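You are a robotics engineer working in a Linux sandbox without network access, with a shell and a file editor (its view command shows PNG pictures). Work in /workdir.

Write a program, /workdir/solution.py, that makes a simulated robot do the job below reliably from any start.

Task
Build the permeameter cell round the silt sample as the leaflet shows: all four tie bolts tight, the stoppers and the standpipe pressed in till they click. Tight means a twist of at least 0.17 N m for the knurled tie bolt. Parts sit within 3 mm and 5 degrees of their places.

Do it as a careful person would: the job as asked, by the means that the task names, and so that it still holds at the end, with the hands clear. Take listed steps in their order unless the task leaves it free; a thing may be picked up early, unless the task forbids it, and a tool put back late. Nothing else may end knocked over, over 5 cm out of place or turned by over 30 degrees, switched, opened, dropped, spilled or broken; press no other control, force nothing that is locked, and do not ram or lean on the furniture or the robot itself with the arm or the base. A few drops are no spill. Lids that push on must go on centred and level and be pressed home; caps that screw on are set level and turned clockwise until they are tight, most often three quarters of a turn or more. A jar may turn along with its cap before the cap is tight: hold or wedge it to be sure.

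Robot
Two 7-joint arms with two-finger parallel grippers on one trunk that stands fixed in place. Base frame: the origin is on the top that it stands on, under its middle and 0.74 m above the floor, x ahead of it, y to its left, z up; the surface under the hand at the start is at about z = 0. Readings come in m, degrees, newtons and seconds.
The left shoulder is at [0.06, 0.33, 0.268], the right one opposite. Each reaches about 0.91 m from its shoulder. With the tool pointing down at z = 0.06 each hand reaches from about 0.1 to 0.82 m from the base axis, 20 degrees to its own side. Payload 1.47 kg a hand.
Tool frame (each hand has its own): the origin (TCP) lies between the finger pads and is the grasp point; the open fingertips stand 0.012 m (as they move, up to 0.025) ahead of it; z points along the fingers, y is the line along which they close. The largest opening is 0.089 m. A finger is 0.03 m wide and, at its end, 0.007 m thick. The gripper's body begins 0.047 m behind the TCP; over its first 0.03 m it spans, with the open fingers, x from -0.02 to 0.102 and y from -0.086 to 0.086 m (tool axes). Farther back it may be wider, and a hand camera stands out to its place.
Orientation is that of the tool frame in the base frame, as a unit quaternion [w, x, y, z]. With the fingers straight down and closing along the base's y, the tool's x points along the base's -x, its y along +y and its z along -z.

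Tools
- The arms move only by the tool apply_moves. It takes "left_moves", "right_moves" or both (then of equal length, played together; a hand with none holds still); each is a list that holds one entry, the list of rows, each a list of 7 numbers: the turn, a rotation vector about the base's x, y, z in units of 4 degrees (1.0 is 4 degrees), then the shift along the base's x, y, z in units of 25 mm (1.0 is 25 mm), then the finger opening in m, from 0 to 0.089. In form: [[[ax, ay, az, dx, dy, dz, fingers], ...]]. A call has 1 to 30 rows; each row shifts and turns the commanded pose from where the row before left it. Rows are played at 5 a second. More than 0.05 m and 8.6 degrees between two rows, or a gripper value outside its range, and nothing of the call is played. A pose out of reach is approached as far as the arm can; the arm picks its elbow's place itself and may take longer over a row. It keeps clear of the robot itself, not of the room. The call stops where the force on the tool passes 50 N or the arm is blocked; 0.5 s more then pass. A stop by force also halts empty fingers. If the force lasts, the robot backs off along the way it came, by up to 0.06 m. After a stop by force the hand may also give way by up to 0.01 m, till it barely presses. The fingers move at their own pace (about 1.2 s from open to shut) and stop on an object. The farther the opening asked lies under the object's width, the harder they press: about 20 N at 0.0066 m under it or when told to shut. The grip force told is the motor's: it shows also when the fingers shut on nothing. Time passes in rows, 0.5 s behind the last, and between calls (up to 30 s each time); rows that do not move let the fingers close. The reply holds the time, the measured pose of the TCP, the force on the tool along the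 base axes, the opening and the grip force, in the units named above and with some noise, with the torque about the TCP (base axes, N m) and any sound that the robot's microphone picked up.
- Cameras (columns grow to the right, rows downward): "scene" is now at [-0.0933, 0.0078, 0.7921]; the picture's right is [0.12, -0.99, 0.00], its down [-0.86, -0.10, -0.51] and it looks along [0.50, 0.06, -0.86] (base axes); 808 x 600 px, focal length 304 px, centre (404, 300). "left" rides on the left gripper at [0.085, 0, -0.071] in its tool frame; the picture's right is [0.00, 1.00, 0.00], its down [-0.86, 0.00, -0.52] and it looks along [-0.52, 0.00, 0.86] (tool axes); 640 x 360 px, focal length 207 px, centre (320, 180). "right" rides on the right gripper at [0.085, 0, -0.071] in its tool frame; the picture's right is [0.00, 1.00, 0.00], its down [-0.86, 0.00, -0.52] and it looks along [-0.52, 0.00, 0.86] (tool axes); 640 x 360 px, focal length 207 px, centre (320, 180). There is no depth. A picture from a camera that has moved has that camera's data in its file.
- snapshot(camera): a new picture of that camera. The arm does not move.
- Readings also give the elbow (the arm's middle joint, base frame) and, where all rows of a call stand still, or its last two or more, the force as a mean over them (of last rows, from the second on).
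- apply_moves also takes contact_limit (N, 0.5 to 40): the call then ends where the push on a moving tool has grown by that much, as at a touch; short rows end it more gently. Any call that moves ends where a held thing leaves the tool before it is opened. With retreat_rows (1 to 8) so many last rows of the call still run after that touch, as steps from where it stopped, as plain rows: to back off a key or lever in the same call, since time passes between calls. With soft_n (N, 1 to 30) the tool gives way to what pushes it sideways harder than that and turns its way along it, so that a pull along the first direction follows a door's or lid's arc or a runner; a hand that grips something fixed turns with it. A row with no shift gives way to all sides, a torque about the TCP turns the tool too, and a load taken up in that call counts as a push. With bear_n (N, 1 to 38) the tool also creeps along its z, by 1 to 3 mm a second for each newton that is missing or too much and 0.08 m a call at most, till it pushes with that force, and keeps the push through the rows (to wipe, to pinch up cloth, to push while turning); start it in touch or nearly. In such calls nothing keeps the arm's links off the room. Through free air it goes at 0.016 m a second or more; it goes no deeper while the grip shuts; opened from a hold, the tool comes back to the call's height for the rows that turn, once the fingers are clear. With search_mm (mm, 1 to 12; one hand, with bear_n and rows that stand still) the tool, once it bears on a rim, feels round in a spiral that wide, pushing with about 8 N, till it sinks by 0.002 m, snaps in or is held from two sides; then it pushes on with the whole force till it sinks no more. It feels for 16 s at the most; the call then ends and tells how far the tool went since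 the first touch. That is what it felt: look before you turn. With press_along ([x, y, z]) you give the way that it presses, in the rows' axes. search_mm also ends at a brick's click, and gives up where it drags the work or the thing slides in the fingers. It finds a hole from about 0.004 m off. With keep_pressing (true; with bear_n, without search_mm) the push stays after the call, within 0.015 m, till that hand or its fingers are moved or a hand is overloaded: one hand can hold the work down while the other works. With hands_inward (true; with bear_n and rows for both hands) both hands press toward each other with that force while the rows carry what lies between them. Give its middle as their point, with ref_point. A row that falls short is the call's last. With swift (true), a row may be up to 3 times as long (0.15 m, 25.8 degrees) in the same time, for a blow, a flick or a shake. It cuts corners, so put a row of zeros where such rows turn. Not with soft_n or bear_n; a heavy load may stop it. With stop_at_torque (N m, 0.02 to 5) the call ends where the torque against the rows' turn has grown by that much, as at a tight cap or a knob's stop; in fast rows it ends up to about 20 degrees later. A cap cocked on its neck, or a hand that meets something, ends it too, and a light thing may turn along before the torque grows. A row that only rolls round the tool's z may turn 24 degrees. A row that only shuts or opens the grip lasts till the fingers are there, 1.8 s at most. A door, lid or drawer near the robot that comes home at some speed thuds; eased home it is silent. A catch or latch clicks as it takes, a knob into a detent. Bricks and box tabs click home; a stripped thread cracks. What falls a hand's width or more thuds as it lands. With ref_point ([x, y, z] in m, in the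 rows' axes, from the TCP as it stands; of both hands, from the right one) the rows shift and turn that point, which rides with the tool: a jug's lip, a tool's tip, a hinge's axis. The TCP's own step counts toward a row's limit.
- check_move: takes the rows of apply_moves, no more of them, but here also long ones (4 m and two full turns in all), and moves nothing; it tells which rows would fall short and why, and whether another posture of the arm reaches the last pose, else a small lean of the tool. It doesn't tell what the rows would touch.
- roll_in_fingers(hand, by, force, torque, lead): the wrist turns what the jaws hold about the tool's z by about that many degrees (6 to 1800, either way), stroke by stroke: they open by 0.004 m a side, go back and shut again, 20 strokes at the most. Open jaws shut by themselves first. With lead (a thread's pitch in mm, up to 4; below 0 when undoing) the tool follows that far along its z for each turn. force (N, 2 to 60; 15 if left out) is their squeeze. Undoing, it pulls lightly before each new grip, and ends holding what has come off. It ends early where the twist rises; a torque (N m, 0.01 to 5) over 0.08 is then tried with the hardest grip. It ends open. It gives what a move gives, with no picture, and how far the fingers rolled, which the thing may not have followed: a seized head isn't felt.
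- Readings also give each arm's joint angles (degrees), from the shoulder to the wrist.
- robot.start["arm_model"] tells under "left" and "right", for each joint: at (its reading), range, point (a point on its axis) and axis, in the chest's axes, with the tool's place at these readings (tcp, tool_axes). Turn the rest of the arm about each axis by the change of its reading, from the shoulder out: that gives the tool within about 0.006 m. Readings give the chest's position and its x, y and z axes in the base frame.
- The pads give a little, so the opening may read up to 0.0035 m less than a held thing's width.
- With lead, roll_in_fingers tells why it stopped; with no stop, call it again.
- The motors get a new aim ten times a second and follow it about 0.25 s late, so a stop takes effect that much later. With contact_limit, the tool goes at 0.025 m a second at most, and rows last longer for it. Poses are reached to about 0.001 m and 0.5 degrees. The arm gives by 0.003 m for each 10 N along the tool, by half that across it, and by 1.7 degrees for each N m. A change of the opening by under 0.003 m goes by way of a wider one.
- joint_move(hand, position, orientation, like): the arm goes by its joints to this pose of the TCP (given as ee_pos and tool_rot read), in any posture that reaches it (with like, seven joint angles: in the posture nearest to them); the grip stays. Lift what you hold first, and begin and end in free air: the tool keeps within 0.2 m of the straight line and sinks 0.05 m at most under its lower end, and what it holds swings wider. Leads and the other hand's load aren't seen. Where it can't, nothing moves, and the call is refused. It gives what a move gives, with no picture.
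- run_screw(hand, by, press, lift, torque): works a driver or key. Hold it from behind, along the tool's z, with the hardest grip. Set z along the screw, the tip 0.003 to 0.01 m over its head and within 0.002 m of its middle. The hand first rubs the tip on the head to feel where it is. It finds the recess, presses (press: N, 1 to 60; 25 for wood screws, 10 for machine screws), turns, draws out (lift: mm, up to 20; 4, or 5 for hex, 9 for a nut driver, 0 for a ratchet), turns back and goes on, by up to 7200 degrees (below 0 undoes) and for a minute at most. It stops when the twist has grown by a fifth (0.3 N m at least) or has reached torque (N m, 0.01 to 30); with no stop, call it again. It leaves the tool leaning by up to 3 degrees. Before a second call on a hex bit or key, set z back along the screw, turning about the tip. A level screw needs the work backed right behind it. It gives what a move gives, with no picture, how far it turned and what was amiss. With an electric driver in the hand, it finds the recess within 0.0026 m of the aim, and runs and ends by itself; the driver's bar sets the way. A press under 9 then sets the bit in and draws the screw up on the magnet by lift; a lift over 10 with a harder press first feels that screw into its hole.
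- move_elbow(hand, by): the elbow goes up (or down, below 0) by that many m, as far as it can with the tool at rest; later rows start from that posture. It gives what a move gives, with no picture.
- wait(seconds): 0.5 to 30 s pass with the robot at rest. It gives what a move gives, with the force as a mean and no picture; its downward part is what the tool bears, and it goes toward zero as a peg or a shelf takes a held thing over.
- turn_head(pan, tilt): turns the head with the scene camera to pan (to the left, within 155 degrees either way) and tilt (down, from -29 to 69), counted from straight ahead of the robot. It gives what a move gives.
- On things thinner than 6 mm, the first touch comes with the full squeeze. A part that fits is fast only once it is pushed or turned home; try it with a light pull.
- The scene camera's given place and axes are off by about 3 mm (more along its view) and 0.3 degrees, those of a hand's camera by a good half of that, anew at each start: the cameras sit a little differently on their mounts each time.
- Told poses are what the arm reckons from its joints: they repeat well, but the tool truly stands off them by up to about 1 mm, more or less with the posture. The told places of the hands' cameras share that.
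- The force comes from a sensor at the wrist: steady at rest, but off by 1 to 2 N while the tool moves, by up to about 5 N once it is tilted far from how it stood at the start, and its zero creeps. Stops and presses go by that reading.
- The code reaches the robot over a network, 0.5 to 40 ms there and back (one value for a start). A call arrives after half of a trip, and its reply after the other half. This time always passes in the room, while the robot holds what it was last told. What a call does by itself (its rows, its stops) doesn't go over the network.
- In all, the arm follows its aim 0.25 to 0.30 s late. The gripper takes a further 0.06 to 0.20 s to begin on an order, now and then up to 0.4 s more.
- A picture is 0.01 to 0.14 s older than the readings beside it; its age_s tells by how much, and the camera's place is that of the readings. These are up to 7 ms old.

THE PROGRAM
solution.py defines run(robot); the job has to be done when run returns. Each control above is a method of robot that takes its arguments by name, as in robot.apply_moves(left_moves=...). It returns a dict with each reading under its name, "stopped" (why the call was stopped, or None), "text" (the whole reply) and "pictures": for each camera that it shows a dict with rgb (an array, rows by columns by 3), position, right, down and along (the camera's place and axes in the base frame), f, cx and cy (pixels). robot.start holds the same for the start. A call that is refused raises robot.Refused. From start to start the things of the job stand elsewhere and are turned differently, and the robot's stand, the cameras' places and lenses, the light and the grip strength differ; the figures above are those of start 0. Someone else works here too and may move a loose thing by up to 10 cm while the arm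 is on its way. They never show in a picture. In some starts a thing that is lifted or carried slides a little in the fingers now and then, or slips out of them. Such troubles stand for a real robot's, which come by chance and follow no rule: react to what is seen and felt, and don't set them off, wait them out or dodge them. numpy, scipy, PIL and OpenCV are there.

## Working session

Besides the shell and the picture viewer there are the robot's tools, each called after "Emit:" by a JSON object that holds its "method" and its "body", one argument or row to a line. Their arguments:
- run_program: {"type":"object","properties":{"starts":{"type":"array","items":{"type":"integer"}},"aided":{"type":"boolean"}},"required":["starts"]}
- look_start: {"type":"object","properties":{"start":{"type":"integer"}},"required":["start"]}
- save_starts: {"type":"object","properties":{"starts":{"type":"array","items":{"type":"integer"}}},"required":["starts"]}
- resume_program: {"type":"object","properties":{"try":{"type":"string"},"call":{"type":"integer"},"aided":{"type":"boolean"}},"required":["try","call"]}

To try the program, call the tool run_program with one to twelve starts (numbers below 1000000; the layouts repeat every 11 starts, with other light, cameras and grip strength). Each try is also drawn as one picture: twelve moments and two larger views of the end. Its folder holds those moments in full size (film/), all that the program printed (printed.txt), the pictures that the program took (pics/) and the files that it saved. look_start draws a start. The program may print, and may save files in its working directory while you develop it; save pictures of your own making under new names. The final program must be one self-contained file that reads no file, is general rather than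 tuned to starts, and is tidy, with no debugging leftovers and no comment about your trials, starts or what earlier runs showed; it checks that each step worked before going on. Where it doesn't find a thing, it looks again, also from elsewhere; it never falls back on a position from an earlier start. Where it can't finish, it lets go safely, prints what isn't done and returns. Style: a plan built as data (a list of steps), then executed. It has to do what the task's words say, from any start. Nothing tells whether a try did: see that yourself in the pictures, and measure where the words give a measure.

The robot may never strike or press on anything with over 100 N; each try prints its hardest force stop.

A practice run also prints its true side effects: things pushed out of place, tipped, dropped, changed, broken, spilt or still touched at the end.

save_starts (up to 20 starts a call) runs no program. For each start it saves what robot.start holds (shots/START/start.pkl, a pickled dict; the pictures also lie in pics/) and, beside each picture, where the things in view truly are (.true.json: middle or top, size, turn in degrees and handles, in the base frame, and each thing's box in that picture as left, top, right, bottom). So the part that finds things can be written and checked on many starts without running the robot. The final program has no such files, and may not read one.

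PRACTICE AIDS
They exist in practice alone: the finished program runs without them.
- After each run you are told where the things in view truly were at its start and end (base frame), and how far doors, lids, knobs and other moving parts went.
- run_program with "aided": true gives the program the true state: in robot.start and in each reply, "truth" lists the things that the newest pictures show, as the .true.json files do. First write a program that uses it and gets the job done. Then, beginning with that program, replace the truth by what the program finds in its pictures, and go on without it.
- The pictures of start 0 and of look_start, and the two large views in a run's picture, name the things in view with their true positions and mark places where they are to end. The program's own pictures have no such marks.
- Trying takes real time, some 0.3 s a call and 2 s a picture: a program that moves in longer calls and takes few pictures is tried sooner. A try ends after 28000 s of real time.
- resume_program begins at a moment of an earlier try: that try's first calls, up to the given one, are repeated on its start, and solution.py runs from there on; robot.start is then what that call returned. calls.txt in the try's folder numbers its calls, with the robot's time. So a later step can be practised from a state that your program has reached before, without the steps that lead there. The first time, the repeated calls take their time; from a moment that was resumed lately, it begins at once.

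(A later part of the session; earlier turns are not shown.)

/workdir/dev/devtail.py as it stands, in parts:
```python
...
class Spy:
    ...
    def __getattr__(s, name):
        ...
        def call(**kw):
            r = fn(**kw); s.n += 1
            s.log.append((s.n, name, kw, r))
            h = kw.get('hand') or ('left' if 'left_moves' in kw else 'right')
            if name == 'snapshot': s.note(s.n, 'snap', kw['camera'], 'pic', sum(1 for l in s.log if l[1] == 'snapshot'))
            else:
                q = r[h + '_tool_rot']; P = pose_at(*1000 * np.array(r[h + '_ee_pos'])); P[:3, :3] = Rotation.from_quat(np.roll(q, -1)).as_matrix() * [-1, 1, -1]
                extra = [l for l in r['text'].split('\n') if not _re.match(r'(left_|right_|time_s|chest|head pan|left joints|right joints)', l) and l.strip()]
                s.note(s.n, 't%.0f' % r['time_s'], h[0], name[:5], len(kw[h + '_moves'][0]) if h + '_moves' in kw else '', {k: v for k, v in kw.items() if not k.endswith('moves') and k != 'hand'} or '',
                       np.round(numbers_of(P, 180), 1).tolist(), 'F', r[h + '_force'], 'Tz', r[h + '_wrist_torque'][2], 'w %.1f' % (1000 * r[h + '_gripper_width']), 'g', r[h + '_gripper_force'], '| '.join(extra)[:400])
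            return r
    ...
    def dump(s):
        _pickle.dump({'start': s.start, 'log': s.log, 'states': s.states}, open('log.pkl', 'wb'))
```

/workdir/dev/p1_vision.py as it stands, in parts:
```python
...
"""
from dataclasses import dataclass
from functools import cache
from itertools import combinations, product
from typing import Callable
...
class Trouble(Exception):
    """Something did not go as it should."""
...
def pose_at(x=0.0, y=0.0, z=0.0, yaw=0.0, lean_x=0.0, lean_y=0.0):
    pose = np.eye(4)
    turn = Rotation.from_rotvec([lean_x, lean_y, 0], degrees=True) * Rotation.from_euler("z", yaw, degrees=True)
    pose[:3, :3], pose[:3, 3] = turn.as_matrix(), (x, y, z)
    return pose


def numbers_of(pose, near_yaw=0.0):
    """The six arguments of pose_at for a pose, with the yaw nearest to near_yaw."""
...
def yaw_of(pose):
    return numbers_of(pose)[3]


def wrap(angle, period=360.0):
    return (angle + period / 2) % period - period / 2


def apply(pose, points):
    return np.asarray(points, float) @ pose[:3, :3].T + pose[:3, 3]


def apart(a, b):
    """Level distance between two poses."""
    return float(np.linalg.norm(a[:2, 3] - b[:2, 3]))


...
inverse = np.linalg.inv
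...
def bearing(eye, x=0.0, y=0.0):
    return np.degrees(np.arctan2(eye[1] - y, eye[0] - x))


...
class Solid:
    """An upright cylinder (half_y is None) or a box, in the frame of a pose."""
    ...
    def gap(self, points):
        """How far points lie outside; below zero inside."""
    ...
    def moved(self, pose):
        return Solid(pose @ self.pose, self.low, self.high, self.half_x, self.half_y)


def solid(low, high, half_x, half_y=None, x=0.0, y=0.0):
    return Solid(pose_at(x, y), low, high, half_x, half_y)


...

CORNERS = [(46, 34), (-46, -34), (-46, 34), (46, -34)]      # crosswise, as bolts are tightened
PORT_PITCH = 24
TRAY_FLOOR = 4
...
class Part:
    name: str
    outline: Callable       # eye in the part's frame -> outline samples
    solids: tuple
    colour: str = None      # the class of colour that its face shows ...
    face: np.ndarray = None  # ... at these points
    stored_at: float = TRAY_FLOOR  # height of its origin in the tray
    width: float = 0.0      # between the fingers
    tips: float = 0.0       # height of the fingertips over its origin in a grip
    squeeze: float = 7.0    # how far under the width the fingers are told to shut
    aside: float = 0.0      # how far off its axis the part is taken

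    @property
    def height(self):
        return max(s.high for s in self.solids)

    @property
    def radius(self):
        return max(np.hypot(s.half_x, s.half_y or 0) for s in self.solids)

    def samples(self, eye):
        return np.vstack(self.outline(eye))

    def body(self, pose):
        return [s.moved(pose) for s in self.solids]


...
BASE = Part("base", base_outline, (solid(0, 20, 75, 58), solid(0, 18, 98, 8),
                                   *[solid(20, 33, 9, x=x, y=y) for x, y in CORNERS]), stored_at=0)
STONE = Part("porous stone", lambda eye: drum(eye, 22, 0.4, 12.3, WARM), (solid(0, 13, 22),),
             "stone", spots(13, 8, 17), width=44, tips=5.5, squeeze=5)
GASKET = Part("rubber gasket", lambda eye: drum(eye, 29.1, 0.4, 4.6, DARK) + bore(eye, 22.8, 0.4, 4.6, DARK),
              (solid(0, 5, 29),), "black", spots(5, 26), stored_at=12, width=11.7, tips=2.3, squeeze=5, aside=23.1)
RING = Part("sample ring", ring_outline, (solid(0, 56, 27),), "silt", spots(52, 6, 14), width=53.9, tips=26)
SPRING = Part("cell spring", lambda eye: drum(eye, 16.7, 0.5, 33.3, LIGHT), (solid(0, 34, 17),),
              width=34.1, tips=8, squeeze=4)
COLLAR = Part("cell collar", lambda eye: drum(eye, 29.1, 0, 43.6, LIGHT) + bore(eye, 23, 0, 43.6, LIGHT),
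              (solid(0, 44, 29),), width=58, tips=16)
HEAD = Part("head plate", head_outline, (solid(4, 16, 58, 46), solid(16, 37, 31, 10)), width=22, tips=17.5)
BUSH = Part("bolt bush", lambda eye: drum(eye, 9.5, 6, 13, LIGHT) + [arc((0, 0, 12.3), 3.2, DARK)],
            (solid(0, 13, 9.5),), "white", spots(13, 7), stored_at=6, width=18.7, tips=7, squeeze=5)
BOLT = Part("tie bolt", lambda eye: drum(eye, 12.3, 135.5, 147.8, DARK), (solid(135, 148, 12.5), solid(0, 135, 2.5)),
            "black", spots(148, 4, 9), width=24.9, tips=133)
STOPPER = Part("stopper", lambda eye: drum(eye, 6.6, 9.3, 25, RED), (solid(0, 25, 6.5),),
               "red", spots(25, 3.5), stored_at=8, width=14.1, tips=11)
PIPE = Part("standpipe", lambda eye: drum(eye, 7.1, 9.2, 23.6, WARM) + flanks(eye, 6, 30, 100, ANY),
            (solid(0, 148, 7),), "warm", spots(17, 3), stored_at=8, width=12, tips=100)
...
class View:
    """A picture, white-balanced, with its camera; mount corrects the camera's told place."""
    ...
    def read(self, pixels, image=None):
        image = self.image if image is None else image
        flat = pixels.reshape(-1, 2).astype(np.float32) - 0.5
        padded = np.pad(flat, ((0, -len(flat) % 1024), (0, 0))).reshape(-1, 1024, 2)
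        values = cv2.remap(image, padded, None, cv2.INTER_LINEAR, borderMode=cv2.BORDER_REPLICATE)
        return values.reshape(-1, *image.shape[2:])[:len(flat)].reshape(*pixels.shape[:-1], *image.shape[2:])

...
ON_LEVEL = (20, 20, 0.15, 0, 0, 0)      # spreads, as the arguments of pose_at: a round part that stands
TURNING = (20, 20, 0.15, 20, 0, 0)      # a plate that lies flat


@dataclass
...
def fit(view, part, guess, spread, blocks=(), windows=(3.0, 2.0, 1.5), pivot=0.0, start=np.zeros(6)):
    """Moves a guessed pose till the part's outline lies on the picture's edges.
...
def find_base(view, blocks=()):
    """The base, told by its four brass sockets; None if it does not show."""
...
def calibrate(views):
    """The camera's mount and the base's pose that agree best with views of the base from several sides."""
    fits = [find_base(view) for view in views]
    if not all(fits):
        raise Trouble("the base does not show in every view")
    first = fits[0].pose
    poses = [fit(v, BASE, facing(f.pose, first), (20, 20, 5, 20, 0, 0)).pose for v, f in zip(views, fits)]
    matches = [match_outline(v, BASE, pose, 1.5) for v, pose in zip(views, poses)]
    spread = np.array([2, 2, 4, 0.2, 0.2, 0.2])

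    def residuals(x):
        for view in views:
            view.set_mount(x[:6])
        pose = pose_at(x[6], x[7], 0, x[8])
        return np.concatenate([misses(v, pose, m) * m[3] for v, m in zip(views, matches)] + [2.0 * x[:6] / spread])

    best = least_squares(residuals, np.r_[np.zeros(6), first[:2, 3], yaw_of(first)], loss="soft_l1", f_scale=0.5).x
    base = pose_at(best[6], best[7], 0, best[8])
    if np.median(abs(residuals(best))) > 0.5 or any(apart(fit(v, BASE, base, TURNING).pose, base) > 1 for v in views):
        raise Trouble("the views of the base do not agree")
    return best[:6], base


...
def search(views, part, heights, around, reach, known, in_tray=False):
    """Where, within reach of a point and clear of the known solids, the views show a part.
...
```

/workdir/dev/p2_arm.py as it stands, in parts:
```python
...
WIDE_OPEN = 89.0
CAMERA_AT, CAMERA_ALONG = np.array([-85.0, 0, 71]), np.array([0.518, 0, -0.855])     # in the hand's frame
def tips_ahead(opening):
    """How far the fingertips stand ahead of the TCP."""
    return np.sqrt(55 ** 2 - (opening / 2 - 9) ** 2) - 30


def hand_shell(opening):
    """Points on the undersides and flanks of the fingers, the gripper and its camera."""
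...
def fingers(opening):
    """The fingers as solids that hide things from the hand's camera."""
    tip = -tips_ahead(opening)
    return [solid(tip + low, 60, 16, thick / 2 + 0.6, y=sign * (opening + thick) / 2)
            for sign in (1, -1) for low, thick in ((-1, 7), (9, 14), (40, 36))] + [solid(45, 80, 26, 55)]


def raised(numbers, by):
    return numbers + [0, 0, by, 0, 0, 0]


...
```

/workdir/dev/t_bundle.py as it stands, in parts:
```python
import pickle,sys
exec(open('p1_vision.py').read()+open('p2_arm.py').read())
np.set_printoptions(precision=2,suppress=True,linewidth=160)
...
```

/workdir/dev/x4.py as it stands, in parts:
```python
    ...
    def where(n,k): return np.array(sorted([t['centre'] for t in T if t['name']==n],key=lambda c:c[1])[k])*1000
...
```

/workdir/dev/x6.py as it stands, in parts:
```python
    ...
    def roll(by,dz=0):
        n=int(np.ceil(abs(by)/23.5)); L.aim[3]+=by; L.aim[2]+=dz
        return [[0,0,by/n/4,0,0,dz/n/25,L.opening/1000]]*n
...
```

```bash
cd /workdir; grep -E "tighten|bear|touch" runs/016_start4/printed.txt | cut -c1-330; python3 -c "
import pickle
D=pickle.load(open('runs/017_start11/log.pkl','rb')); print(D['start']['arm_model']['left']['range'],D['start']['arm_model']['right']['range']); print(D['log'][0][3].keys()); print(D['log'][0][3]['text'])
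D=pickle.load(open('runs/016_start4/log.pkl','rb'))
print([ (k,v) for n,name,kw,r in D['log'] if name=='roll_in_fingers' for k,v in r.items() if not k.startswith(('left','right','chest'))][-8:])
"; tail -12 runs/016_start4/trace.txt | cut -c1-250
```

```text
[13 338 83]  touch False width 24.9 held [   0.43    0.   -157.21]
[17 349 105]  touch True origin z 30.6 [ 0.2 -0.1 -1.7] ["stopped in row 28 (left hand): the force on the tool changed by as much as was asked; the commanded pose now lies on the row's line, as far along as the tool got"]
[30 393 180]  touch False width 24.9 held [  -0.56    0.   -157.21]
[34 404 206]  touch True origin z 30.8 [-0.6  0.6  0.3] ["stopped in row 28 (left hand): the force on the tool changed by as much as was asked; the commanded pose now lies on the row's line, as far along as the tool got"]
[47 449 289]  touch False width 24.9 held [  -0.32    0.   -157.7 ]
[51 460 306]  touch True origin z 30.6 [-0.4  0.2  0.6] ["stopped in row 28 (left hand): the force on the tool changed by as much as was asked; the commanded pose now lies on the row's line, as far along as the tool got"]
[61 508 411] tighten 0 [374.6 -26.2 182.2   0.   -0.1  -0. ] 37.199999999999996 ['fingers rolled: 180.0', 'strokes: 2']
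[63 523 443] tighten 1 [ 433.2 -123.7  184.6    0.3    0.    -0. ] 37.6 ['fingers rolled: 180.0', 'strokes: 2']
[65 537 478] tighten 2 [ 366.2 -118.   184.3   -0.2    0.1   -0. ] 37.6 ['fingers rolled: 180.0', 'strokes: 2']
[67 552 512] tighten 3 [442.  -32.4 184.3   0.    0.   -0.1] 37.6 ['fingers rolled: 180.0', 'strokes: 2']
[69 578 572] tighten 0 [374.7 -26.3 184.1   0.3   0.1   0.1] 37.6 ['fingers rolled: 360.0', 'strokes: 3']
[71 603 645] tighten 1 [ 434.6 -123.7  182.7    0.1    0.2   -0.5] 37.6 ['fingers rolled: 360.0', 'strokes: 3']
[73 630 722] tighten 2 [ 366.6 -117.8  183.6   -0.2   -0.1   -0.5] 37.6 ['fingers rolled: 360.0', 'strokes: 3']
[75 655 791] tighten 3 [442.3 -32.  185.1   0.2  -0.    0.3] 37.6 ['fingers rolled: 360.0', 'strokes: 3']
[77 698 924] tighten 0 [374.2 -25.8 182.9  83.9   0.6   0.1] 37.6 ['fingers rolled: 314.0', 'strokes: 5', 'stopped: the twist at the wrist rose to the torque asked for']
[79 719 999] tighten 1 [ 434.1 -123.5  185.    88.5    0.1    0.1] 37.6 ['fingers rolled: 109.0', 'strokes: 3', 'stopped: the twist at the wrist rose to the torque asked for']
[81 740 1068] tighten 2 [ 365.9 -118.   184.6    3.1    0.1    0. ] 37.6 ['fingers rolled: 213.0', 'strokes: 3', 'stopped: the twist at the wrist rose to the torque asked for']
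[83 772 1142] tighten 3 [442.2 -32.5 183.3 114.7  -0.2   0.1] 37.6 ['fingers rolled: 232.0', 'strokes: 4', 'stopped: the twist at the wrist rose to the torque asked for']
[90 781 1153]  touch False width 14.1 held [ -0.44   0.   -36.19]
[94 788 1165]  touch True origin z 164.6 [-0.1  0.3 -0.5] ["stopped in row 4 (left hand): the force on the tool changed by as much as was asked; the commanded pose now lies on the row's line, as far along as the tool got"]
[95 789 1169]  bear 6 159.1 [-1.6  2.4  2.9] ['heard: snap']
[96 791 1175]  bear 12 158.4 [-5.4  8.1 12.7] []
[97 792 1183]  bear 20 154.5 [-5.3  5.4 15.5] []
[98 794 1197]  bear 30 145.9 [-6.4  5.  22. ] []
[[-175.0, 175.0], [-116.0, 118.0], [-175.0, 175.0], [-3.0, 181.0], [-175.0, 175.0], [-95.0, 178.0], [-175.0, 175.0]] [[-175.0, 175.0], [-116.0, 118.0], [-175.0, 175.0], [-3.0, 181.0], [-175.0, 175.0], [-95.0, 178.0], [-175.0, 175.0]]
dict_keys(['stopped', 'text', 'time_s', 'left_ee_pos', 'left_tool_rot', 'left_force', 'left_wrist_torque', 'left_gripper_width', 'left_gripper_force', 'left_joint angles', 'left_elbow', 'right_ee_pos', 'right_tool_rot', 'right_force', 'right_wrist_torque', 'right_gripper_width', 'right_gripper_force', 'right_joint angles', 'right_elbow', "left joints allow a turn about the tool's z of", 'chest position', 'chest axes', 'head pan, tilt', 'truth', 'pictures'])
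time_s: 5.5
left_ee_pos: [0.4794, 0.2306, 0.3302]
left_tool_rot: [0.002, 1.0, 0.001, -0.001]
left_force: [-0.1, -0.1, -0.2]
left_wrist_torque: [0.04, -0.03, 0.0]
left_gripper_width: 0.0888
left_gripper_force: 0.0
left_joint angles: [48.3, -11.1, -31.6, 110.2, -5.7, 79.4, 18.4]
left_elbow: [0.072, 0.3579, 0.564]
right_ee_pos: [0.5499, -0.3301, 0.296]
right_tool_rot: [0.001, 0.001, 1.0, 0.0]
right_force: [0.3, -0.2, -0.2]
right_wrist_torque: [0.03, 0.05, -0.01]
right_gripper_width: 0.0888
right_gripper_force: 0.1
right_joint angles: [105.6, -40.9, -80.5, 100.6, -40.3, 88.0, -150.3]
right_elbow: [0.16, -0.495, 0.4951]
left joints allow a turn about the tool's z of: [240.0, -160.0]
chest position: [-0.0001, 0.0002, 0.2681]
chest axes: [[1.0, 0.0, 0.0], [0.0, 1.0, 0.0], [0.0, 0.0, 1.0]]
head pan, tilt: [-7.7, 59.9]
[('pictures', {}), ('stopped', 'the twist at the wrist rose to the torque asked for'), ('text', 'time_s: 772.1\nleft_ee_pos: [0.4422, -0.0325, 0.1833]\nleft_tool_rot: [0.002, 0.842, -0.539, 0.0]\nleft_force: [-0.3, 0.2, 0.0]\nleft_mean force: [-0.09, 0.16, -0.07]\nleft_wrist_torque: [-0.05, -0.04, -0.01]\nleft_gripper_width: 0.0376\nleft_gripper_force: 0.1\nleft_joint angles: [18.8, 14.5, 26.8, 108.1, -7.3, 59.0, -16.6]\nleft_elbow: [0.165, 0.269, 0.5399]\nright_ee_pos: [0.4797, -0.404, 0.3301]\nright_tool_rot: [0.0, 1.0, 0.0, 0.0]\nright_force: [0.4, -0.2, -0.5]\nright_mean force: [0.7, -0.54, -0.43]\nright_wrist_torque: [0.02, 0.05, -0.02]\nright_gripper_width: 0.068\nright_gripper_force: 0.0\nright_joint angles: [-0.2, -10.4, -8.8, 111.3, -1.6, 79.0, -8.6]\nright_elbow: [0.0581, -0.338, 0.5661]\nchest position: [-0.0001, -0.0001, 0.268]\nchest axes: [[1.0, 0.0, 0.0], [0.0, 1.0, 0.0], [0.0, 0.0, 1.0]]\nhead pan, tilt: [-6.5, 53.7]\nfingers rolled: 232.0\nstrokes: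 4\nstopped: the twist at the wrist rose to the torque asked for'), ('time_s', 772.1), ('head pan, tilt', [-6.5, 53.7]), ('fingers rolled', 232.0), ('strokes', 4), ('pictures', {})]
90 t781 l apply 1  [435.2, 132.4, 44.2, 180.3, -0.2, 0.1] F [-0.4, 0.6, -0.1] Tz 0.0 w 14.1 g 18.0 
91 t782 l apply 3  [435.8, 132.7, 68.6, 180.3, -0.2, 0.1] F [-0.2, 0.3, 0.1] Tz -0.01 w 14.1 g 17.4 
92 t787 l apply 20  [401.2, -99.5, 209.0, 264.7, 0.3, 0.2] F [-0.4, 0.2, -0.2] Tz -0.01 w 14.1 g 18.3 
93 snap left pic 13
94 t788 l apply 4 {'contact_limit': 3} [401.6, -99.8, 200.8, 264.7, 0.2, 0.2] F [-0.1, 0.3, -0.5] Tz -0.01 w 14.1 g 18.0 stopped in row 4 (left hand): the force on the tool changed by as much as was asked; the commanded pose now lies on the row's lin
95 t789 l apply 4 {'bear_n': 6} [401.7, -99.2, 195.3, 265.2, 0.2, 0.1] F [-1.6, 2.4, 2.9] Tz -0.03 w 14.1 g 18.5 heard: snap
96 t791 l apply 4 {'bear_n': 12} [401.6, -99.2, 194.6, 265.2, 0.4, 0.1] F [-5.4, 8.1, 12.7] Tz -0.02 w 14.1 g 17.6 
97 t792 l apply 4 {'bear_n': 20} [401.3, -100.9, 190.7, 265.1, -0.0, -0.3] F [-5.3, 5.4, 15.5] Tz 0.0 w 14.1 g 18.9 
98 t794 l apply 4 {'bear_n': 30} [401.1, -102.6, 182.1, 265.1, -0.3, -0.2] F [-6.4, 5.0, 22.0] Tz 0.0 w 14.1 g 20.1 
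99 snap left pic 14
100 t795 l apply 1  [401.1, -102.6, 182.0, 265.1, -0.3, -0.2] F [-0.2, 0.4, -0.1] Tz -0.01 w 20.9 g 0.0 
101 t797 l apply 6  [401.4, -99.6, 218.4, 265.1, 0.2, 0.1] F [-0.3, 0.1, -0.3] Tz -0.01 w 20.9 g 0.0 
```

```bash
cd /workdir/dev; python3 - <<'E'
s=open('p1_vision.py').read()
s=s.replace('''    aside: float = 0.0      # how far off its axis the part is taken
''','''    room: float = 12.0      # how far over the width they open round it
    aside: float = 0.0      # how far off its axis the part is taken
''')
s=s.replace('width=11.7, tips=2.3, squeeze=5, aside=23.1)','width=11.7, tips=2.3, squeeze=5,\n              room=7, aside=23.1)')
s=s.replace('width=14.1, tips=11)','width=14.1, tips=11, room=8)')
s=s.replace('''(solid(4, 16, 58, 46), solid(16, 37, 31, 10)), width=22''','''(solid(4, 14.5, 58, 46), solid(14, 27, 31, 11), solid(27, 36, 31, 7)),\n            width=22''')
s=s.replace('''(solid(135, 148, 12.5), solid(0, 135, 2.5)),
            "black"''','''
            (solid(135, 148, 12.5), solid(127, 135, 7), solid(0, 127, 2.5)),
            "black"''').replace('DARK), \n','DARK),\n')
open('p1_vision.py','w').write(s)
s=open('p2_arm.py').read()
a=s.index('def raised(')
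s=s[:a]+'''def shifted(numbers, x=0.0, y=0.0, z=0.0):
    return numbers + [x, y, z, 0, 0, 0]


class Arm:
    """One arm: its commanded pose as six numbers, its latest readings and its camera."""

    def __init__(self, robot, side):
        self.robot, self.side, self.reply = robot, side, robot.start
        self.mount, self.opening, self.clicked = np.zeros(6), WIDE_OPEN, False
        yaw = yaw_of(self.pose)
        self.mid_wrist = yaw - self.wrist_angle
        self.home_yaw = self.mid_wrist + wrap(180 - self.mid_wrist)     # camera on the far side
        self.aim = numbers_of(self.pose, yaw)

    def reading(self, name):
        return np.array(self.reply[f"{self.side}_{name}"], float)

    @property
    def pose(self):
        pose = pose_at(*1000 * self.reading("ee_pos"))
        pose[:3, :3] = Rotation.from_quat(np.roll(self.reading("tool_rot"), -1)).as_matrix() * [-1, 1, -1]
        return pose

    @property
    def width(self):
        return 1000 * float(self.reading("gripper_width"))

    @property
    def wrist_angle(self):
        """The last joint's angle, counted like the hand's yaw."""
        return self.reading("joint angles")[-1] * self.robot.start["arm_model"][self.side]["axis"][-1][2]

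    def rows_to(self, goal, pace=40.0):
        change = goal - self.aim
        lean = np.hypot(*change[4:])
        only_rolls = np.hypot(*change[:2]) + lean < 1e-6 and abs(change[2]) < 2
        turns = abs(change[3]) / 23.5 if only_rolls else (abs(change[3]) + lean) / 8
        count = int(np.ceil(max(1, np.linalg.norm(change[:3]) / pace, turns)))
        way = [pose_at(*(self.aim + change * k / count)) for k in range(count + 1)]
        self.aim = np.array(goal, float)
        return [[*Rotation.from_matrix(b[:3, :3] @ a[:3, :3].T).as_rotvec(degrees=True) / 4,
                 *(b[:3, 3] - a[:3, 3]) / 25, self.opening / 1000] for a, b in zip(way, way[1:])]

    def rows_at_rest(self, count=1, opening=None):
        self.opening = self.opening if opening is None else float(np.clip(opening, 0, WIDE_OPEN))
        return count * [[0, 0, 0, 0, 0, 0, self.opening / 1000]]

    def play(self, rows, **options):
        """Plays rows; returns why they were stopped, if they were."""
        rows = np.array(rows, float).tolist()
        for first in range(0, len(rows), 30):
            self.reply = self.robot.apply_moves(**{f"{self.side}_moves": [rows[first:first + 30]]}, **options)
            self.clicked |= any(sound in str(self.reply.get("heard")) for sound in ("snap", "click"))
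            if self.reply["stopped"]:
                break
        return self.reply["stopped"]

    def take_stock(self, trust=1.0):
        """Brings the commanded pose up to date with the measured one; returns how far they differed."""
        off = numbers_of(self.pose, self.mid_wrist + self.wrist_angle) - self.aim
        self.aim += off * np.where(abs(off) > 1.2, 1.0, np.array([1, 1, 1, 1, 0.3, 0.3]) * trust)
        self.mid_wrist = self.aim[3] - self.wrist_angle
        return np.linalg.norm(off[:3])

    def move(self, *goals, pace=40.0, still=0, opening=None):
        """Goes through free air by way of the goals; a new opening is taken on after the first."""
        rows = self.rows_to(goals[0], pace)
        for goal in goals[1:]:
            rows += self.rows_at_rest(1, opening) + self.rows_to(goal, pace)
        stopped = self.play(rows + self.rows_at_rest(still))
        if self.take_stock(1.0 if stopped else 0.4) > 12 or stopped:
            raise Trouble(f"the {self.side} hand did not arrive ({stopped or 'out of reach'})")

    def align(self, goal, point):
        """Goes to the goal, and corrects till a point of the hand's frame stands where the goal puts it."""
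        wanted = apply(pose_at(*goal), point)
        self.move(goal)
        for _ in range(2):
            miss = (wanted - apply(self.pose, point))[:2]
            if np.linalg.norm(miss) > 0.45:
                self.move(shifted(self.aim, *miss))

    def feel(self, down, limit):
        """Goes down so far, or till something pushes back; returns whether something did."""
        stopped = self.play(self.rows_to(shifted(self.aim, z=-down), 5.0), contact_limit=limit)
        if stopped:
            self.take_stock()
        return bool(stopped)

    def bear(self, force, **options):
        """Pushes along the fingers with a force."""
        self.play(self.rows_at_rest(4), bear_n=force, **options)
        self.take_stock()

    def set_opening(self, opening):
        self.play(self.rows_at_rest(1, opening))

    def view(self):
        picture = self.robot.snapshot(camera=self.side)["pictures"][self.side]
        return View(picture, self.mount, [f.moved(self.pose) for f in fingers(self.width)])
'''
open('p2_arm.py','w').write(s)
E
python3 - <<'E'
import pickle
for s in range(11,22):
    D=pickle.load(open(f'/workdir/runs/017_start{s}/log.pkl','rb')); S=D['start']
    print(s,[(S['arm_model'][k]['axis'][-1],S['arm_model'][k]['at'][-1],S[k+'_joint angles'][-1]) for k in ('left','right')],[ (r['left_joint angles'][-1]) for n,name,kw,r in D['log'][:7] if name!='snapshot'])
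D=pickle.load(open('/workdir/runs/016_start4/log.pkl','rb'))
print([r.get('heard') for n,name,kw,r in D['log'] if 'heard' in r['text']])
E
```

```text
11 [([-0.0008, -0.0005, 1.0], -140.05, -140.0), ([0.002, -0.0004, -1.0], -150.25, -150.2)] [18.4, 18.2, 34.4, 119.4, -44.1]
12 [([-0.0003, 0.0001, 1.0], -138.12, -138.1), ([-0.0007, -0.0008, -1.0], -141.64, -141.6)] [8.3, 8.2, 33.9, 120.9, -44.4]
13 [([-0.0002, -0.0001, 1.0], -134.87, -134.9), ([-0.0006, -0.0008, -1.0], -141.13, -141.1)] [11.3, 11.2, 34.0, 120.9, -43.5]
14 [([0.0003, 0.0003, 1.0], 153.91, 153.9), ([-0.0001, -0.0002, -1.0], -138.92, -138.9)] [-13.6, -13.6, 35.7, 120.6, -45.6]
15 [([0.001, -0.0001, 1.0], -153.53, -153.5), ([0.0011, -0.0006, -1.0], -145.16, -145.2)] [11.7, 11.5, 47.2, 137.6, -31.2]
16 [([-0.0004, -0.0008, 1.0], -139.7, -139.7), ([0.0022, -0.0004, -1.0], 160.22, 160.2)] [-19.0, -19.1, 16.9, 107.6, -65.6]
17 [([-0.0013, 0.0035, 1.0], -138.19, -138.2), ([0.0001, 0.0, -1.0], -144.21, -144.2)] [-2.7, -2.9, 28.1, 118.1, -52.7]
18 [([-0.0002, -0.0001, 1.0], -156.85, -156.8), ([-0.0012, -0.0004, -1.0], -137.47, -137.5)] [5.6, 5.4, 43.8, 134.1, -34.8]
19 [([-0.0001, 0.0001, 1.0], -151.36, -151.4), ([0.0001, 0.0006, -1.0], -141.76, -141.8)] [13.2, 13.0, 42.6, 131.7, -35.2]
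20 [([0.0002, -0.0004, 1.0], -154.44, -154.4), ([-0.0006, -0.0001, -1.0], -153.21, -153.2)] [7.9, 7.8, 45.2, 135.8, -33.9]
21 [([0.0005, -0.0001, 1.0], -143.99, -144.0), ([-0.0003, -0.0003, -1.0], -141.08, -141.1)] [-1.3, -1.4, 29.7, 122.1, -51.4]
['snap']
```

```bash
cd /workdir/dev; cat > p3_job.py <<'E'


# ---------------------------------------------------------------- the bench

@dataclass(eq=False)
class Thing:
    part: Part
    pose: np.ndarray

    @property
    def body(self):
        return self.part.body(self.pose)


def bodies(things):
    return [s for thing in things for s in thing.body]


def row_yaw(things):
    """The direction of the line that some things stand on."""
    places = np.array([thing.pose[:2, 3] for thing in things])
    return bearing(np.linalg.svd(places - places.mean(0))[2][0])


def rack_round(bolts):
    """The rack that a row of bolts stands in."""
    return [Solid(pose_at(*b.pose[:2, 3], 0, row_yaw(bolts)), 0, 131, 27, 12) for b in bolts] if len(bolts) > 1 else []


class Bench:
    """What is known to stand on the bench."""

    def __init__(self, base):
        self.cell, self.loose, self.rack = [Thing(BASE, base)], [], []
        self.tray_yaw = None

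    @property
    def base(self):
        return self.cell[0].pose

    def built(self, part):
        return next((thing for thing in self.cell if thing.part is part), None)

    def solids(self, without=None):
        return bodies(thing for thing in self.cell + self.loose if thing is not without) + self.rack

    def shift_cell(self, thing, pose):
        """Takes a new pose of a thing of the cell, and of all that was built on it."""
        shift = pose @ inverse(thing.pose)
        for other in self.cell[self.cell.index(thing):]:
            other.pose = shift @ other.pose

    def take_inventory(self, looks, wanted, in_tray):
        """Finds the wanted parts in groups of views, each with its middle; returns those that don't show."""
        self.loose, missing = [], []
        for part in sorted(wanted, key=EASIEST_FIRST.index):
            heights = [part.stored_at] if in_tray else sorted({part.stored_at, TRAY_FLOOR, 0})
            hits = [hit for views, middle in looks for hit in search(views, part, heights, middle, 240, self.solids(), in_tray)]
            found = []
            for score, pose in sorted(hits, key=lambda hit: -hit[0]):
                if score > (0.68 if in_tray else 0.5) and all(apart(pose, t.pose) > 1.5 * part.radius for t in found):
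                    found.append(Thing(part, pose))
            note("inventory", part.name, [round(h[0], 2) for h in sorted(hits, key=lambda hit: -hit[0])][:wanted[part] + 1])
            found = found[:wanted[part]]
            self.loose += found
            missing += [part.name] * (len(found) < wanted[part])
            if part is BOLT and len(found) == len(CORNERS):
                self.rack = rack_round(found)
            if part is GASKET and len(found) == 2 and self.tray_yaw is None:
                self.tray_yaw = row_yaw(found)
        return missing

    def crowding(self, hand, opening, without=None):
        """A measure of how near a hand comes to things; zero where it is well clear."""
        shell = apply(pose_at(*hand), hand_shell(opening))
        return sum(max(0.0, 10 - s.gap(shell).min()) ** 2 for s in self.solids(without))

    def top_along(self, start, end):
        """The height of the tallest thing that a hand passes over between two places."""
        way = np.linspace(start[:2], end[:2], 25)
        tops = [s.pose[2, 3] + s.high for s in self.solids()
                if s.gap(np.c_[way, np.full(len(way), s.pose[2, 3] + s.high)]).min() < 115]
        return max(tops, default=0.0)


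# ---------------------------------------------------------------- the job

SIDES = {"left": 1, "right": -1}
EASIEST_FIRST = [HEAD, RING, STONE, STOPPER, BUSH, BOLT, PIPE, GASKET, SPRING, COLLAR]
TRAY_LOOKS = [(560, 240), (500, 345), (385, 285)]       # places of the hand: ahead, and out from the base
MORE_LOOKS = [(600, 330), (560, 110), (400, 130), (400, 400)]
PARKED = (480, 330, 330)
NUDGES = [(1, 0), (-1, 0), (0, 1), (0, -1), (2.2, 0), (-2.2, 0), (0, 2.2), (0, -2.2)]
THREAD_PITCH, STROKE, TORQUE = 1.0, 300, 0.24
TRIES = 4


@dataclass
class Load:
    """A part in a hand: its pose there, as it was taken and as the camera then saw it."""
    arm: Arm
    thing: Thing
    taken: np.ndarray
    pictured: np.ndarray
    pose: np.ndarray

    @property
    def origin(self):
        return (self.arm.pose @ self.pose)[:3, 3]

    def is_held(self):
        return abs(self.arm.width - self.thing.part.width) < 2.5


class Job:
    def __init__(self, robot):
        self.robot, self.todo = robot, list(PLAN)
        self.arms = {side: Arm(robot, side) for side in SIDES}
        self.bench = self.active = self.load = None
        self.knows_parts = False

    # ---- getting about

    def use(self, side):
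        """The arm of that side, with the other out of its way."""
        if self.active and self.active.side != side:
            self.park(self.active)
        self.active = self.arms[side]
        return self.active

    def park(self, arm):
        x, out, z = PARKED
        y = SIDES[arm.side] * out + (self.bench.base[1, 3] if self.bench else 0)
        arm.move(np.array([*arm.aim[:2], max(z, arm.aim[2]), *arm.aim[3:]]), np.array([x, y, z, arm.home_yaw, 0, 0]))

    def travel(self, arm, goal, opening=None, floor=0.0):
        """Goes up, across over all that is near the way, and down to the goal."""
        hang = max(tips_ahead(0), -self.load.pose[2, 3] if self.load else 0)
        level = max(self.bench.top_along(arm.aim, goal), floor) + hang + 20
        corners = [shifted(end, z=max(0.0, level - end[2])) for end in (arm.aim, goal)]
        arm.move(*corners, *[goal] * int(goal[2] < level), opening=opening, still=2)

    def look_at(self, arm, point, distance, yaw):
        place = point - apply(pose_at(yaw=yaw), CAMERA_AT + distance * CAMERA_ALONG)
        self.travel(arm, np.array([*place, yaw, 0, 0]))
        return arm.view()

    def best_yaw(self, arm, hand_at, opening, yaws, without=None):
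        """Of some yaws of the hand, the one that leaves it most room and turns it least."""
        return min(yaws, key=lambda yaw: self.bench.crowding(hand_at(yaw), opening, without) + abs(yaw - arm.home_yaw - 5) / 100)

    @staticmethod
    def yaws(arm, along=None):
        """The yaws that a hand may work at; with along, only those that lay its x along that direction."""
        if along is None:
            return arm.home_yaw + np.arange(-90, 91, 7.5)
        nearest = arm.home_yaw + wrap(along - arm.home_yaw, 180)
        return [yaw for yaw in (nearest - 180, nearest, nearest + 180) if abs(yaw - arm.home_yaw) < 125]

    # ---- looking

    def locate_base(self):
        """Finds the base roughly, and parks both hands."""
        views = [View(picture) for picture in self.robot.start["pictures"].values()]
        for pan in (None, 0, 20, -20):
            if pan is not None:
                for arm in self.arms.values():
                    self.park(arm)
                self.robot.turn_head(pan=pan, tilt=60)
                views = [View(self.robot.snapshot(camera=c)["pictures"][c]) for c in ("scene", *SIDES)]
            fits = [found for found in map(find_base, views) if found]
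            if fits:
                self.bench = Bench(max(fits, key=lambda f: f.match).pose)
                return
        raise Trouble("the base does not show")

    def prepare(self, step):
        """Finds the base, and with its help how each hand's camera truly sits."""
        if self.bench is None:
            self.locate_base()
        for arm in self.arms.values():
            self.park(arm)
        for side in SIDES:
            arm, views = self.use(side), []
            for distance, turn in ((300, 0), (220, 90), (220, -90)):
                views.append(self.look_at(arm, apply(self.bench.base, (0, 0, 25)), distance, arm.home_yaw + turn))
                found = find_base(views[-1])
                self.bench.cell[0].pose = found.pose if found else self.bench.base
            arm.mount, self.bench.cell[0].pose = calibrate(views)
            note("calibrated", side, arm.mount, numbers_of(self.bench.base))

    def survey(self):
        """Finds all the parts that are still to be built in: in the trays, else anywhere."""
        wanted, looks = Counter(step.part for step in self.todo if step.part), []
        for places, in_tray in ((TRAY_LOOKS, True), (MORE_LOOKS, False)):
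            for side in sorted(SIDES, key=lambda s: self.arms[s] is not self.active):
                arm, views = self.use(side), []
                for x, out in places:
                    self.travel(arm, np.array([x, self.bench.base[1, 3] + SIDES[side] * out, 220, arm.home_yaw, 0, 0]), floor=160)
                    views.append(arm.view())
                middle = (470, self.bench.base[1, 3] + SIDES[side] * 270)
                looks = [(v, m) for v, m in looks if m != middle] + [(views + [w for v, m in looks if m == middle for w in v], middle)]
            missing = self.bench.take_inventory(looks, wanted, in_tray)
            if not missing:
                break
        self.knows_parts = not missing
        if self.todo[0].part and not any(thing.part is self.todo[0].part for thing in self.bench.loose):
            raise Trouble(f"not found: {', '.join(missing)}")

    def watch_cell(self, view, hidden=()):
        """Takes the pose of the top plate of the cell from a view."""
        plate = self.bench.built(HEAD) or self.bench.cell[0]
        blocks = [*hidden, *bodies(self.bench.cell[self.bench.cell.index(plate) + 1:])]
        spread = (2, 2, 1, 1, 0, 0) if plate.part is HEAD else (2, 2, 0.1, 0.4, 0, 0)
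        found = fit(view, plate.part, plate.pose, spread, blocks, (4.0, 3.0, 2.0, 1.5))
        note("cell", plate.part.name, numbers_of(found.pose)[:4], numbers_of(inverse(plate.pose) @ found.pose)[:4], round(found.match, 2), round(found.seen, 2))
        if found.match < 0.55:
            raise Trouble(f"the {plate.part.name} is not where it was")
        self.bench.shift_cell(plate, found.pose)

    def watch_load(self, view):
        """Takes from a view how far the part has slid in the fingers."""
        load = self.load
        found = fit(view, load.thing.part, load.arm.pose @ load.pictured, IN_HAND, pivot=-load.taken[2, 3])
        slid = inverse(load.arm.pose) @ found.pose @ inverse(load.pictured) @ load.taken
        note("load", numbers_of(inverse(load.taken) @ slid), round(found.match, 2), round(found.seen, 2))

    # ---- taking and placing

    def grasp_for(self, arm, thing):
        part = thing.part

        def hand_at(yaw):
            place = apply(pose_at(*thing.pose[:3, 3], yaw), (0, part.aside, part.tips + tips_ahead(part.width)))
            return np.array([*place, yaw, 0, 0])

        along = {HEAD: yaw_of(thing.pose), GASKET: self.bench.tray_yaw}.get(part)
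        yaw = self.best_yaw(arm, hand_at, part.width + part.room, self.yaws(arm, along), thing)
        return hand_at(yaw), self.bench.crowding(hand_at(yaw), part.width + part.room, thing)

    def arm_for(self, thing):
        return self.arms["left" if thing.pose[1, 3] > self.bench.base[1, 3] else "right"]

    def fetch(self, part):
        """Takes up a part of that kind."""
        if not self.knows_parts:
            self.survey()
        thing = min((t for t in self.bench.loose if t.part is part),
                    key=lambda t: (round(self.grasp_for(self.arm_for(t), t)[1] / 20), apart(t.pose, self.bench.base)))
        arm = self.use(self.arm_for(thing).side)
        self.travel(arm, shifted(self.grasp_for(arm, thing)[0], z=55), part.width + part.room)
        hits = search([arm.view()], part, [thing.pose[2, 3]], thing.pose[:2, 3], 14, self.bench.solids(thing))
        note("close look", part.name, [(round(s, 2), numbers_of(p)[:4], round(apart(p, thing.pose), 1)) for s, p in hits[:2]], self.grasp_for(arm, thing))
        self.knows_parts = bool(hits) and hits[0][0] > 0.4 and apart(hits[0][1], thing.pose) < 15
        if not self.knows_parts:
            raise Trouble(f"the {part.name} is not where it was")
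        thing.pose = hits[0][1]
        grasp, above = self.grasp_for(arm, thing)[0], part.height - part.tips + 8
        arm.align(shifted(grasp, z=min(above, 55)), (0, 0, 0))
        if arm.feel(arm.aim[2] - grasp[2], 4):
            self.knows_parts = False
            raise Trouble(f"the fingers met something on their way round the {part.name}")
        arm.set_opening(part.width - part.squeeze)
        yaw = self.bench.tray_yaw if part is RING and self.bench.tray_yaw is not None else arm.aim[3]
        taken = inverse(arm.pose) @ pose_at(*thing.pose[:3, 3], yaw)
        taken[1, 3] = -part.aside
        self.load = Load(arm, thing, taken, taken, taken)
        if not self.load.is_held():
            raise Trouble(f"the fingers did not get the {part.name}")
        self.bench.loose.remove(thing)
        found = fit(arm.view(), part, arm.pose @ taken, IN_HAND, pivot=-taken[2, 3])
        self.load.pictured = inverse(arm.pose) @ found.pose
        note("taken", numbers_of(taken), arm.width, "pictured", numbers_of(inverse(taken) @ self.load.pictured), round(found.match, 2), round(found.seen, 2))
        arm.move(shifted(arm.aim, z=25), pace=10)

    def seat_of(self, step):
        """The pose that a step's part is to end in."""
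        plate = self.bench.built(step.on).pose
        return pose_at(*apply(plate, (*step.seat[:2], 0))[:2], step.seat[2], yaw_of(plate))

    def hand_for(self, step, yaw):
        """Where the hand stands when its load is on the seat."""
        load = self.load
        seat = pose_at(*self.seat_of(step)[:3, 3], yaw + yaw_of(load.pose))
        return numbers_of(seat @ inverse(load.pose), yaw)

    def bring(self, step):
        """Fetches the step's part and lines it up over its seat."""
        if self.load is None:
            self.fetch(step.part)
        load, arm, part = self.load, self.load.arm, step.part

        def yaws():
            return self.yaws(arm, yaw_of(self.seat_of(step)) - yaw_of(load.pose) if part in (HEAD, RING) else None)

        yaw = self.best_yaw(arm, lambda y: self.hand_for(step, y), part.width + part.room, yaws())
        self.travel(arm, shifted(self.hand_for(step, yaw), z=step.entry))
        if not load.is_held():
            raise Trouble(f"the {part.name} slipped out of the fingers")
        view = arm.view()
        self.watch_load(view)
        self.watch_cell(view, part.body(arm.pose @ load.pose))
        yaw = min(yaws(), key=lambda y: abs(y - yaw))
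        arm.align(shifted(self.hand_for(step, yaw), z=step.entry), load.pose[:3, 3])
        note("lined up", self.load.origin - self.seat_of(step)[:3, 3])
        return arm

    def lower(self, step, limit, proud, beyond):
        """Feels the load down to its seat, and round about where it stays more than proud over it."""
        arm, seat = self.load.arm, step.seat[2]
        middle = arm.aim.copy()
        for nudge in [*NUDGES, None]:
            touched = arm.feel(self.load.origin[2] - seat + beyond, limit)
            note("lowered", touched, round(self.load.origin[2] - seat, 1), arm.reading("force"))
            if not self.load.is_held():
                raise Trouble(f"the {step.part.name} slipped out of the fingers")
            if self.load.origin[2] - seat < proud:
                return touched
            if nudge:
                above = shifted(arm.aim, z=3)
                arm.move(above, np.array([*apply(pose_at(*middle), (*nudge, 0))[:2], *above[2:]]))
        raise Trouble(f"the {step.part.name} does not go down to its seat")

    def let_go(self, step):
        """Opens the fingers, and counts the part to the cell."""
        arm, part = self.load.arm, step.part
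        arm.set_opening(part.width + part.room)
        self.load = None
        self.bench.cell.append(Thing(part, self.seat_of(step)))
        return arm

    def inspect(self, arm, step):
        """Rises from the part that was last set down, and looks whether it sits right."""
        arm.move(shifted(arm.aim, z=45), pace=15, still=2)
        view, thing = arm.view(), self.bench.cell[-1]
        found = fit(view, thing.part, thing.pose, (3, 3, 0.15, 3 * (thing.part is HEAD), 0, 0))
        free = fit(view, thing.part, thing.pose, (3, 3, 3, 3 * (thing.part is HEAD), 3, 3))
        note("placed", thing.part.name, numbers_of(inverse(thing.pose) @ found.pose)[:4], round(found.match, 2), round(found.seen, 2), numbers_of(inverse(thing.pose) @ free.pose), round(free.match, 2))
        if thing.part is HEAD:
            thing.pose = found.pose

    def probe(self, arm, top, opening):
        """Feels with the fingertips for a face that should be at top; returns how far over that it is."""
        hand = np.array([*top[:2], top[2] + tips_ahead(opening), arm.aim[3], 0, 0])
        arm.move(shifted(arm.aim, z=max(0.0, hand[2] + 12 - arm.aim[2])), shifted(hand, z=12), opening=opening, still=3)
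        arm.feel(15, 3)
        proud = arm.pose[2, 3] - hand[2]
        arm.move(shifted(hand, z=15))
        note("probed", round(proud, 1))
        return proud

    # ---- the kinds of step

    def stack(self, step):
        """Sets a part down on the one before."""
        self.bring(step)
        self.lower(step, limit=3, proud=2.5, beyond=3)
        self.inspect(self.let_go(step), step)

    def drop_round(self, step):
        """Lets a gasket down round a stone, till the inner finger rests on it, and pats it home."""
        self.bring(step)
        self.lower(step, limit=3, proud=9.5, beyond=0)
        arm = self.let_go(step)
        self.inspect(arm, step)
        self.probe(arm, self.seat_of(step)[:3, 3] + [0, 0, step.part.height], 49)

    def set_in(self, step):
        """Sets a bush in its hole, without pushing on the loose head plate."""
        self.bring(step)
        self.lower(step, limit=2, proud=2.5, beyond=-0.3)
        self.inspect(self.let_go(step), step)

    def insert(self, step):
        """Passes a bolt through its bush into its socket."""
        self.bring(step)
        self.lower(step, limit=2.5, proud=3.5, beyond=3)
        self.let_go(step)

    def plug(self, step):
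        """Presses a part into its port till it clicks."""
        arm = self.bring(step)
        arm.clicked = False
        self.lower(step, limit=3, proud=8, beyond=0)
        for force, options in ((7, {}), (11, {"search_mm": 3})):
            if not arm.clicked:
                arm.bear(force, **options)
                note("pressed", force, arm.clicked, self.load.origin - self.seat_of(step)[:3, 3], arm.reading("force"))
        if not arm.clicked:
            raise Trouble(f"the {step.part.name} does not click")
        self.inspect(self.let_go(step), step)

    def reach_knob(self, step):
        """Brings the open fingers round the knob of a step's bolt."""
        bolt = min((t for t in self.bench.cell if t.part is BOLT), key=lambda t: apart(t.pose, self.seat_of(step)))
        arm = self.active
        hand = np.array([*self.seat_of(step)[:2, 3], bolt.pose[2, 3] + BOLT.tips + tips_ahead(BOLT.width), *arm.aim[3:]])
        if np.linalg.norm(hand[:2] - arm.aim[:2]) > 4:
            hand[3:] = arm.mid_wrist + np.clip(arm.wrist_angle, -100, 100), 0, 0
            arm.move(shifted(arm.aim, z=30), np.array([*hand[:2], arm.aim[2] + 30, *hand[3:]]), opening=BOLT.width + BOLT.room)
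            if arm.feel(arm.aim[2] - hand[2], 5):
                raise Trouble("the fingers met something on their way round a knob")
        return arm, bolt

    def run_down(self, step):
        """Spins a bolt down with long strokes, till it has turned enough or begins to bind."""
        arm, bolt = self.reach_knob(step)
        for _ in range(round(step.turn / STROKE)):
            grip = bolt.pose[2, 3] + BOLT.tips + tips_ahead(BOLT.width)
            start = np.array([*arm.aim[:2], grip, arm.mid_wrist + STROKE / 2, *arm.aim[4:]])
            end = start - [0, 0, THREAD_PITCH * STROKE / 360, STROKE, 0, 0]
            rows = arm.rows_to(start) + arm.rows_at_rest(1, BOLT.width - BOLT.squeeze) + arm.rows_to(end)
            stopped = arm.play(rows + arm.rows_at_rest(1, BOLT.width + 7), stop_at_torque=0.12)
            arm.take_stock(0.5)
            bolt.pose = pose_at(z=THREAD_PITCH * (arm.aim[3] - start[3]) / 360) @ bolt.pose
            note("stroke", stopped, arm.aim - end, round(bolt.pose[2, 3], 1))
            if stopped:
                arm.set_opening(BOLT.width + 7)
                break

    def tighten(self, step):
        """Turns a bolt till it is tight."""
        arm, bolt = self.reach_knob(step)
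        arm.reply = self.robot.roll_in_fingers(hand=arm.side, by=step.turn, lead=THREAD_PITCH, torque=TORQUE)
        arm.take_stock()
        arm.opening = arm.width
        bolt.pose = pose_at(z=-THREAD_PITCH * arm.reply["fingers rolled"] / 360) @ bolt.pose
        note("tightened", arm.reply["fingers rolled"], arm.reply["stopped"], round(bolt.pose[2, 3], 1))
        if "torque" not in str(arm.reply["stopped"]):
            raise Trouble("the bolt does not come tight")

    # ---- when things go wrong

    def recover(self):
        """Gets the working hand clear, and takes stock of what it holds."""
        arm = self.active
        if self.load and not self.load.is_held():
            arm.set_opening(self.load.thing.part.width + self.load.thing.part.room)
            self.load, self.knows_parts = None, False
        if arm:
            arm.take_stock()
            arm.move(shifted(arm.aim, z=20), pace=10)

    def withdraw(self):
        """Puts back what is held, and gets both hands clear."""
        if self.load:
            arm, part = self.load.arm, self.load.thing.part
            hand = numbers_of(self.load.thing.pose @ inverse(self.load.pose), arm.home_yaw)
            self.travel(arm, shifted(hand, z=part.height))
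            arm.feel(part.height + 2, 3)
            arm.set_opening(part.width + part.room)
            self.load = None
        if self.active:
            self.park(self.active)

    def carry_out(self):
        while self.todo:
            step = self.todo[0]
            for _ in range(TRIES):
                try:
                    note("STEP", step.words)
                    step.action(self, step)
                    break
                except (Trouble, self.robot.Refused) as trouble:
                    print(f"{step.words}: {trouble}")
                    self.recover()
            else:
                return
            self.todo.pop(0)


# ---------------------------------------------------------------- the plan

@dataclass(frozen=True)
class Step:
    words: str
    action: Callable
    part: Part = None           # the part that the step builds in
    on: Part = BASE             # the plate in whose axes its seat is given
    seat: tuple = (0, 0, 0)     # x and y in those axes, and the height over the bench
    entry: float = 14           # how far over the seat the part is lined up
    turn: float = 0             # how far a bolt is turned at most


def at_corners(words, action, height=0, **more):
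    return [Step(f"{words} {k}", action, on=HEAD, seat=(*corner, height), **more) for k, corner in enumerate(CORNERS, 1)]


PLAN = [
    Step("find the base", Job.prepare),
    Step("lay the lower stone on the base", Job.stack, STONE, seat=(0, 0, 21)),
    Step("put a gasket round the lower stone", Job.drop_round, GASKET, seat=(0, 0, 25), entry=18),
    Step("stand the sample ring on it", Job.stack, RING, seat=(0, 0, 30)),
    Step("lay the upper stone on the sample", Job.stack, STONE, seat=(0, 0, 82)),
    Step("put a gasket round the upper stone", Job.drop_round, GASKET, seat=(0, 0, 86), entry=18),
    Step("stand the spring on the stone", Job.stack, SPRING, seat=(0, 0, 95), entry=10),
    Step("lower the collar over the spring", Job.stack, COLLAR, seat=(0, 0, 91), entry=48),
    Step("put the head plate on", Job.stack, HEAD, seat=(0, 0, 131)),
    *at_corners("set in bush", Job.set_in, 140.5, part=BUSH),
    *chain(*zip(at_corners("put in bolt", Job.insert, 30.8, part=BOLT, entry=133),
                at_corners("start bolt", Job.run_down, turn=1500))),
    *at_corners("run down bolt", Job.run_down, turn=600),
    *at_corners("tighten bolt", Job.tighten, turn=720),
    *at_corners("go over bolt", Job.tighten, turn=360),
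    Step("press in the first stopper", Job.plug, STOPPER, HEAD, (-PORT_PITCH, 0, 158)),
    Step("press in the second stopper", Job.plug, STOPPER, HEAD, (PORT_PITCH, 0, 158)),
    Step("press in the standpipe", Job.plug, PIPE, HEAD, (0, 0, 158), entry=32),
]


def run(robot):
    job = Job(robot)
    job.carry_out()
    job.withdraw()
    for step in job.todo:
        print(f"Not done: {step.words}")
E
python3 - <<'E'
s=open('/workdir/dev/p1_vision.py').read()
s=s.replace('from dataclasses','from collections import Counter\nfrom dataclasses').replace('import combinations, product','import chain, combinations, product')
s=s.replace('''# a plate that lies flat
''','''# a plate that lies flat
IN_HAND = (2, 0.5, 2, 0, 0, 2)          # a part between the fingers
''')
open('/workdir/dev/p1_vision.py','w').write(s)
s=open('/workdir/dev/devtail.py').read()
s+='''
_SPY=[None]
def note(*a):
    if _SPY[0]: _SPY[0].note('   #', *a)
'''
s=s.replace("extra = [l for l in r['text'].split('\\n') if not _re.match(r'(left_|right_|time_s|chest|head pan|left joints|right joints)', l) and l.strip()]","extra = [l[:70] for l in r['text'].split('\\n') if not _re.match(r'(left_|right_|time_s|chest|head pan|left joints|right joints)', l) and l.strip()]")
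open('/workdir/dev/devtail.py','w').write(s)
open('/workdir/dev/xrun.py','w').write('''
_run=run
def run(robot):
    import copy
    spy=_SPY[0]=Spy(robot)
    try: _run(spy)
    finally: spy.dump()
''')
E
cat p1_vision.py p2_arm.py p3_job.py devtail.py xrun.py > ../solution.py; python3 -c "
exec(open('../solution.py').read()); print(len(PLAN))"; python3 -m pyflakes ../solution.py 2>&1 | head
```

```text
36
python3.13: No module named pyflakes
```

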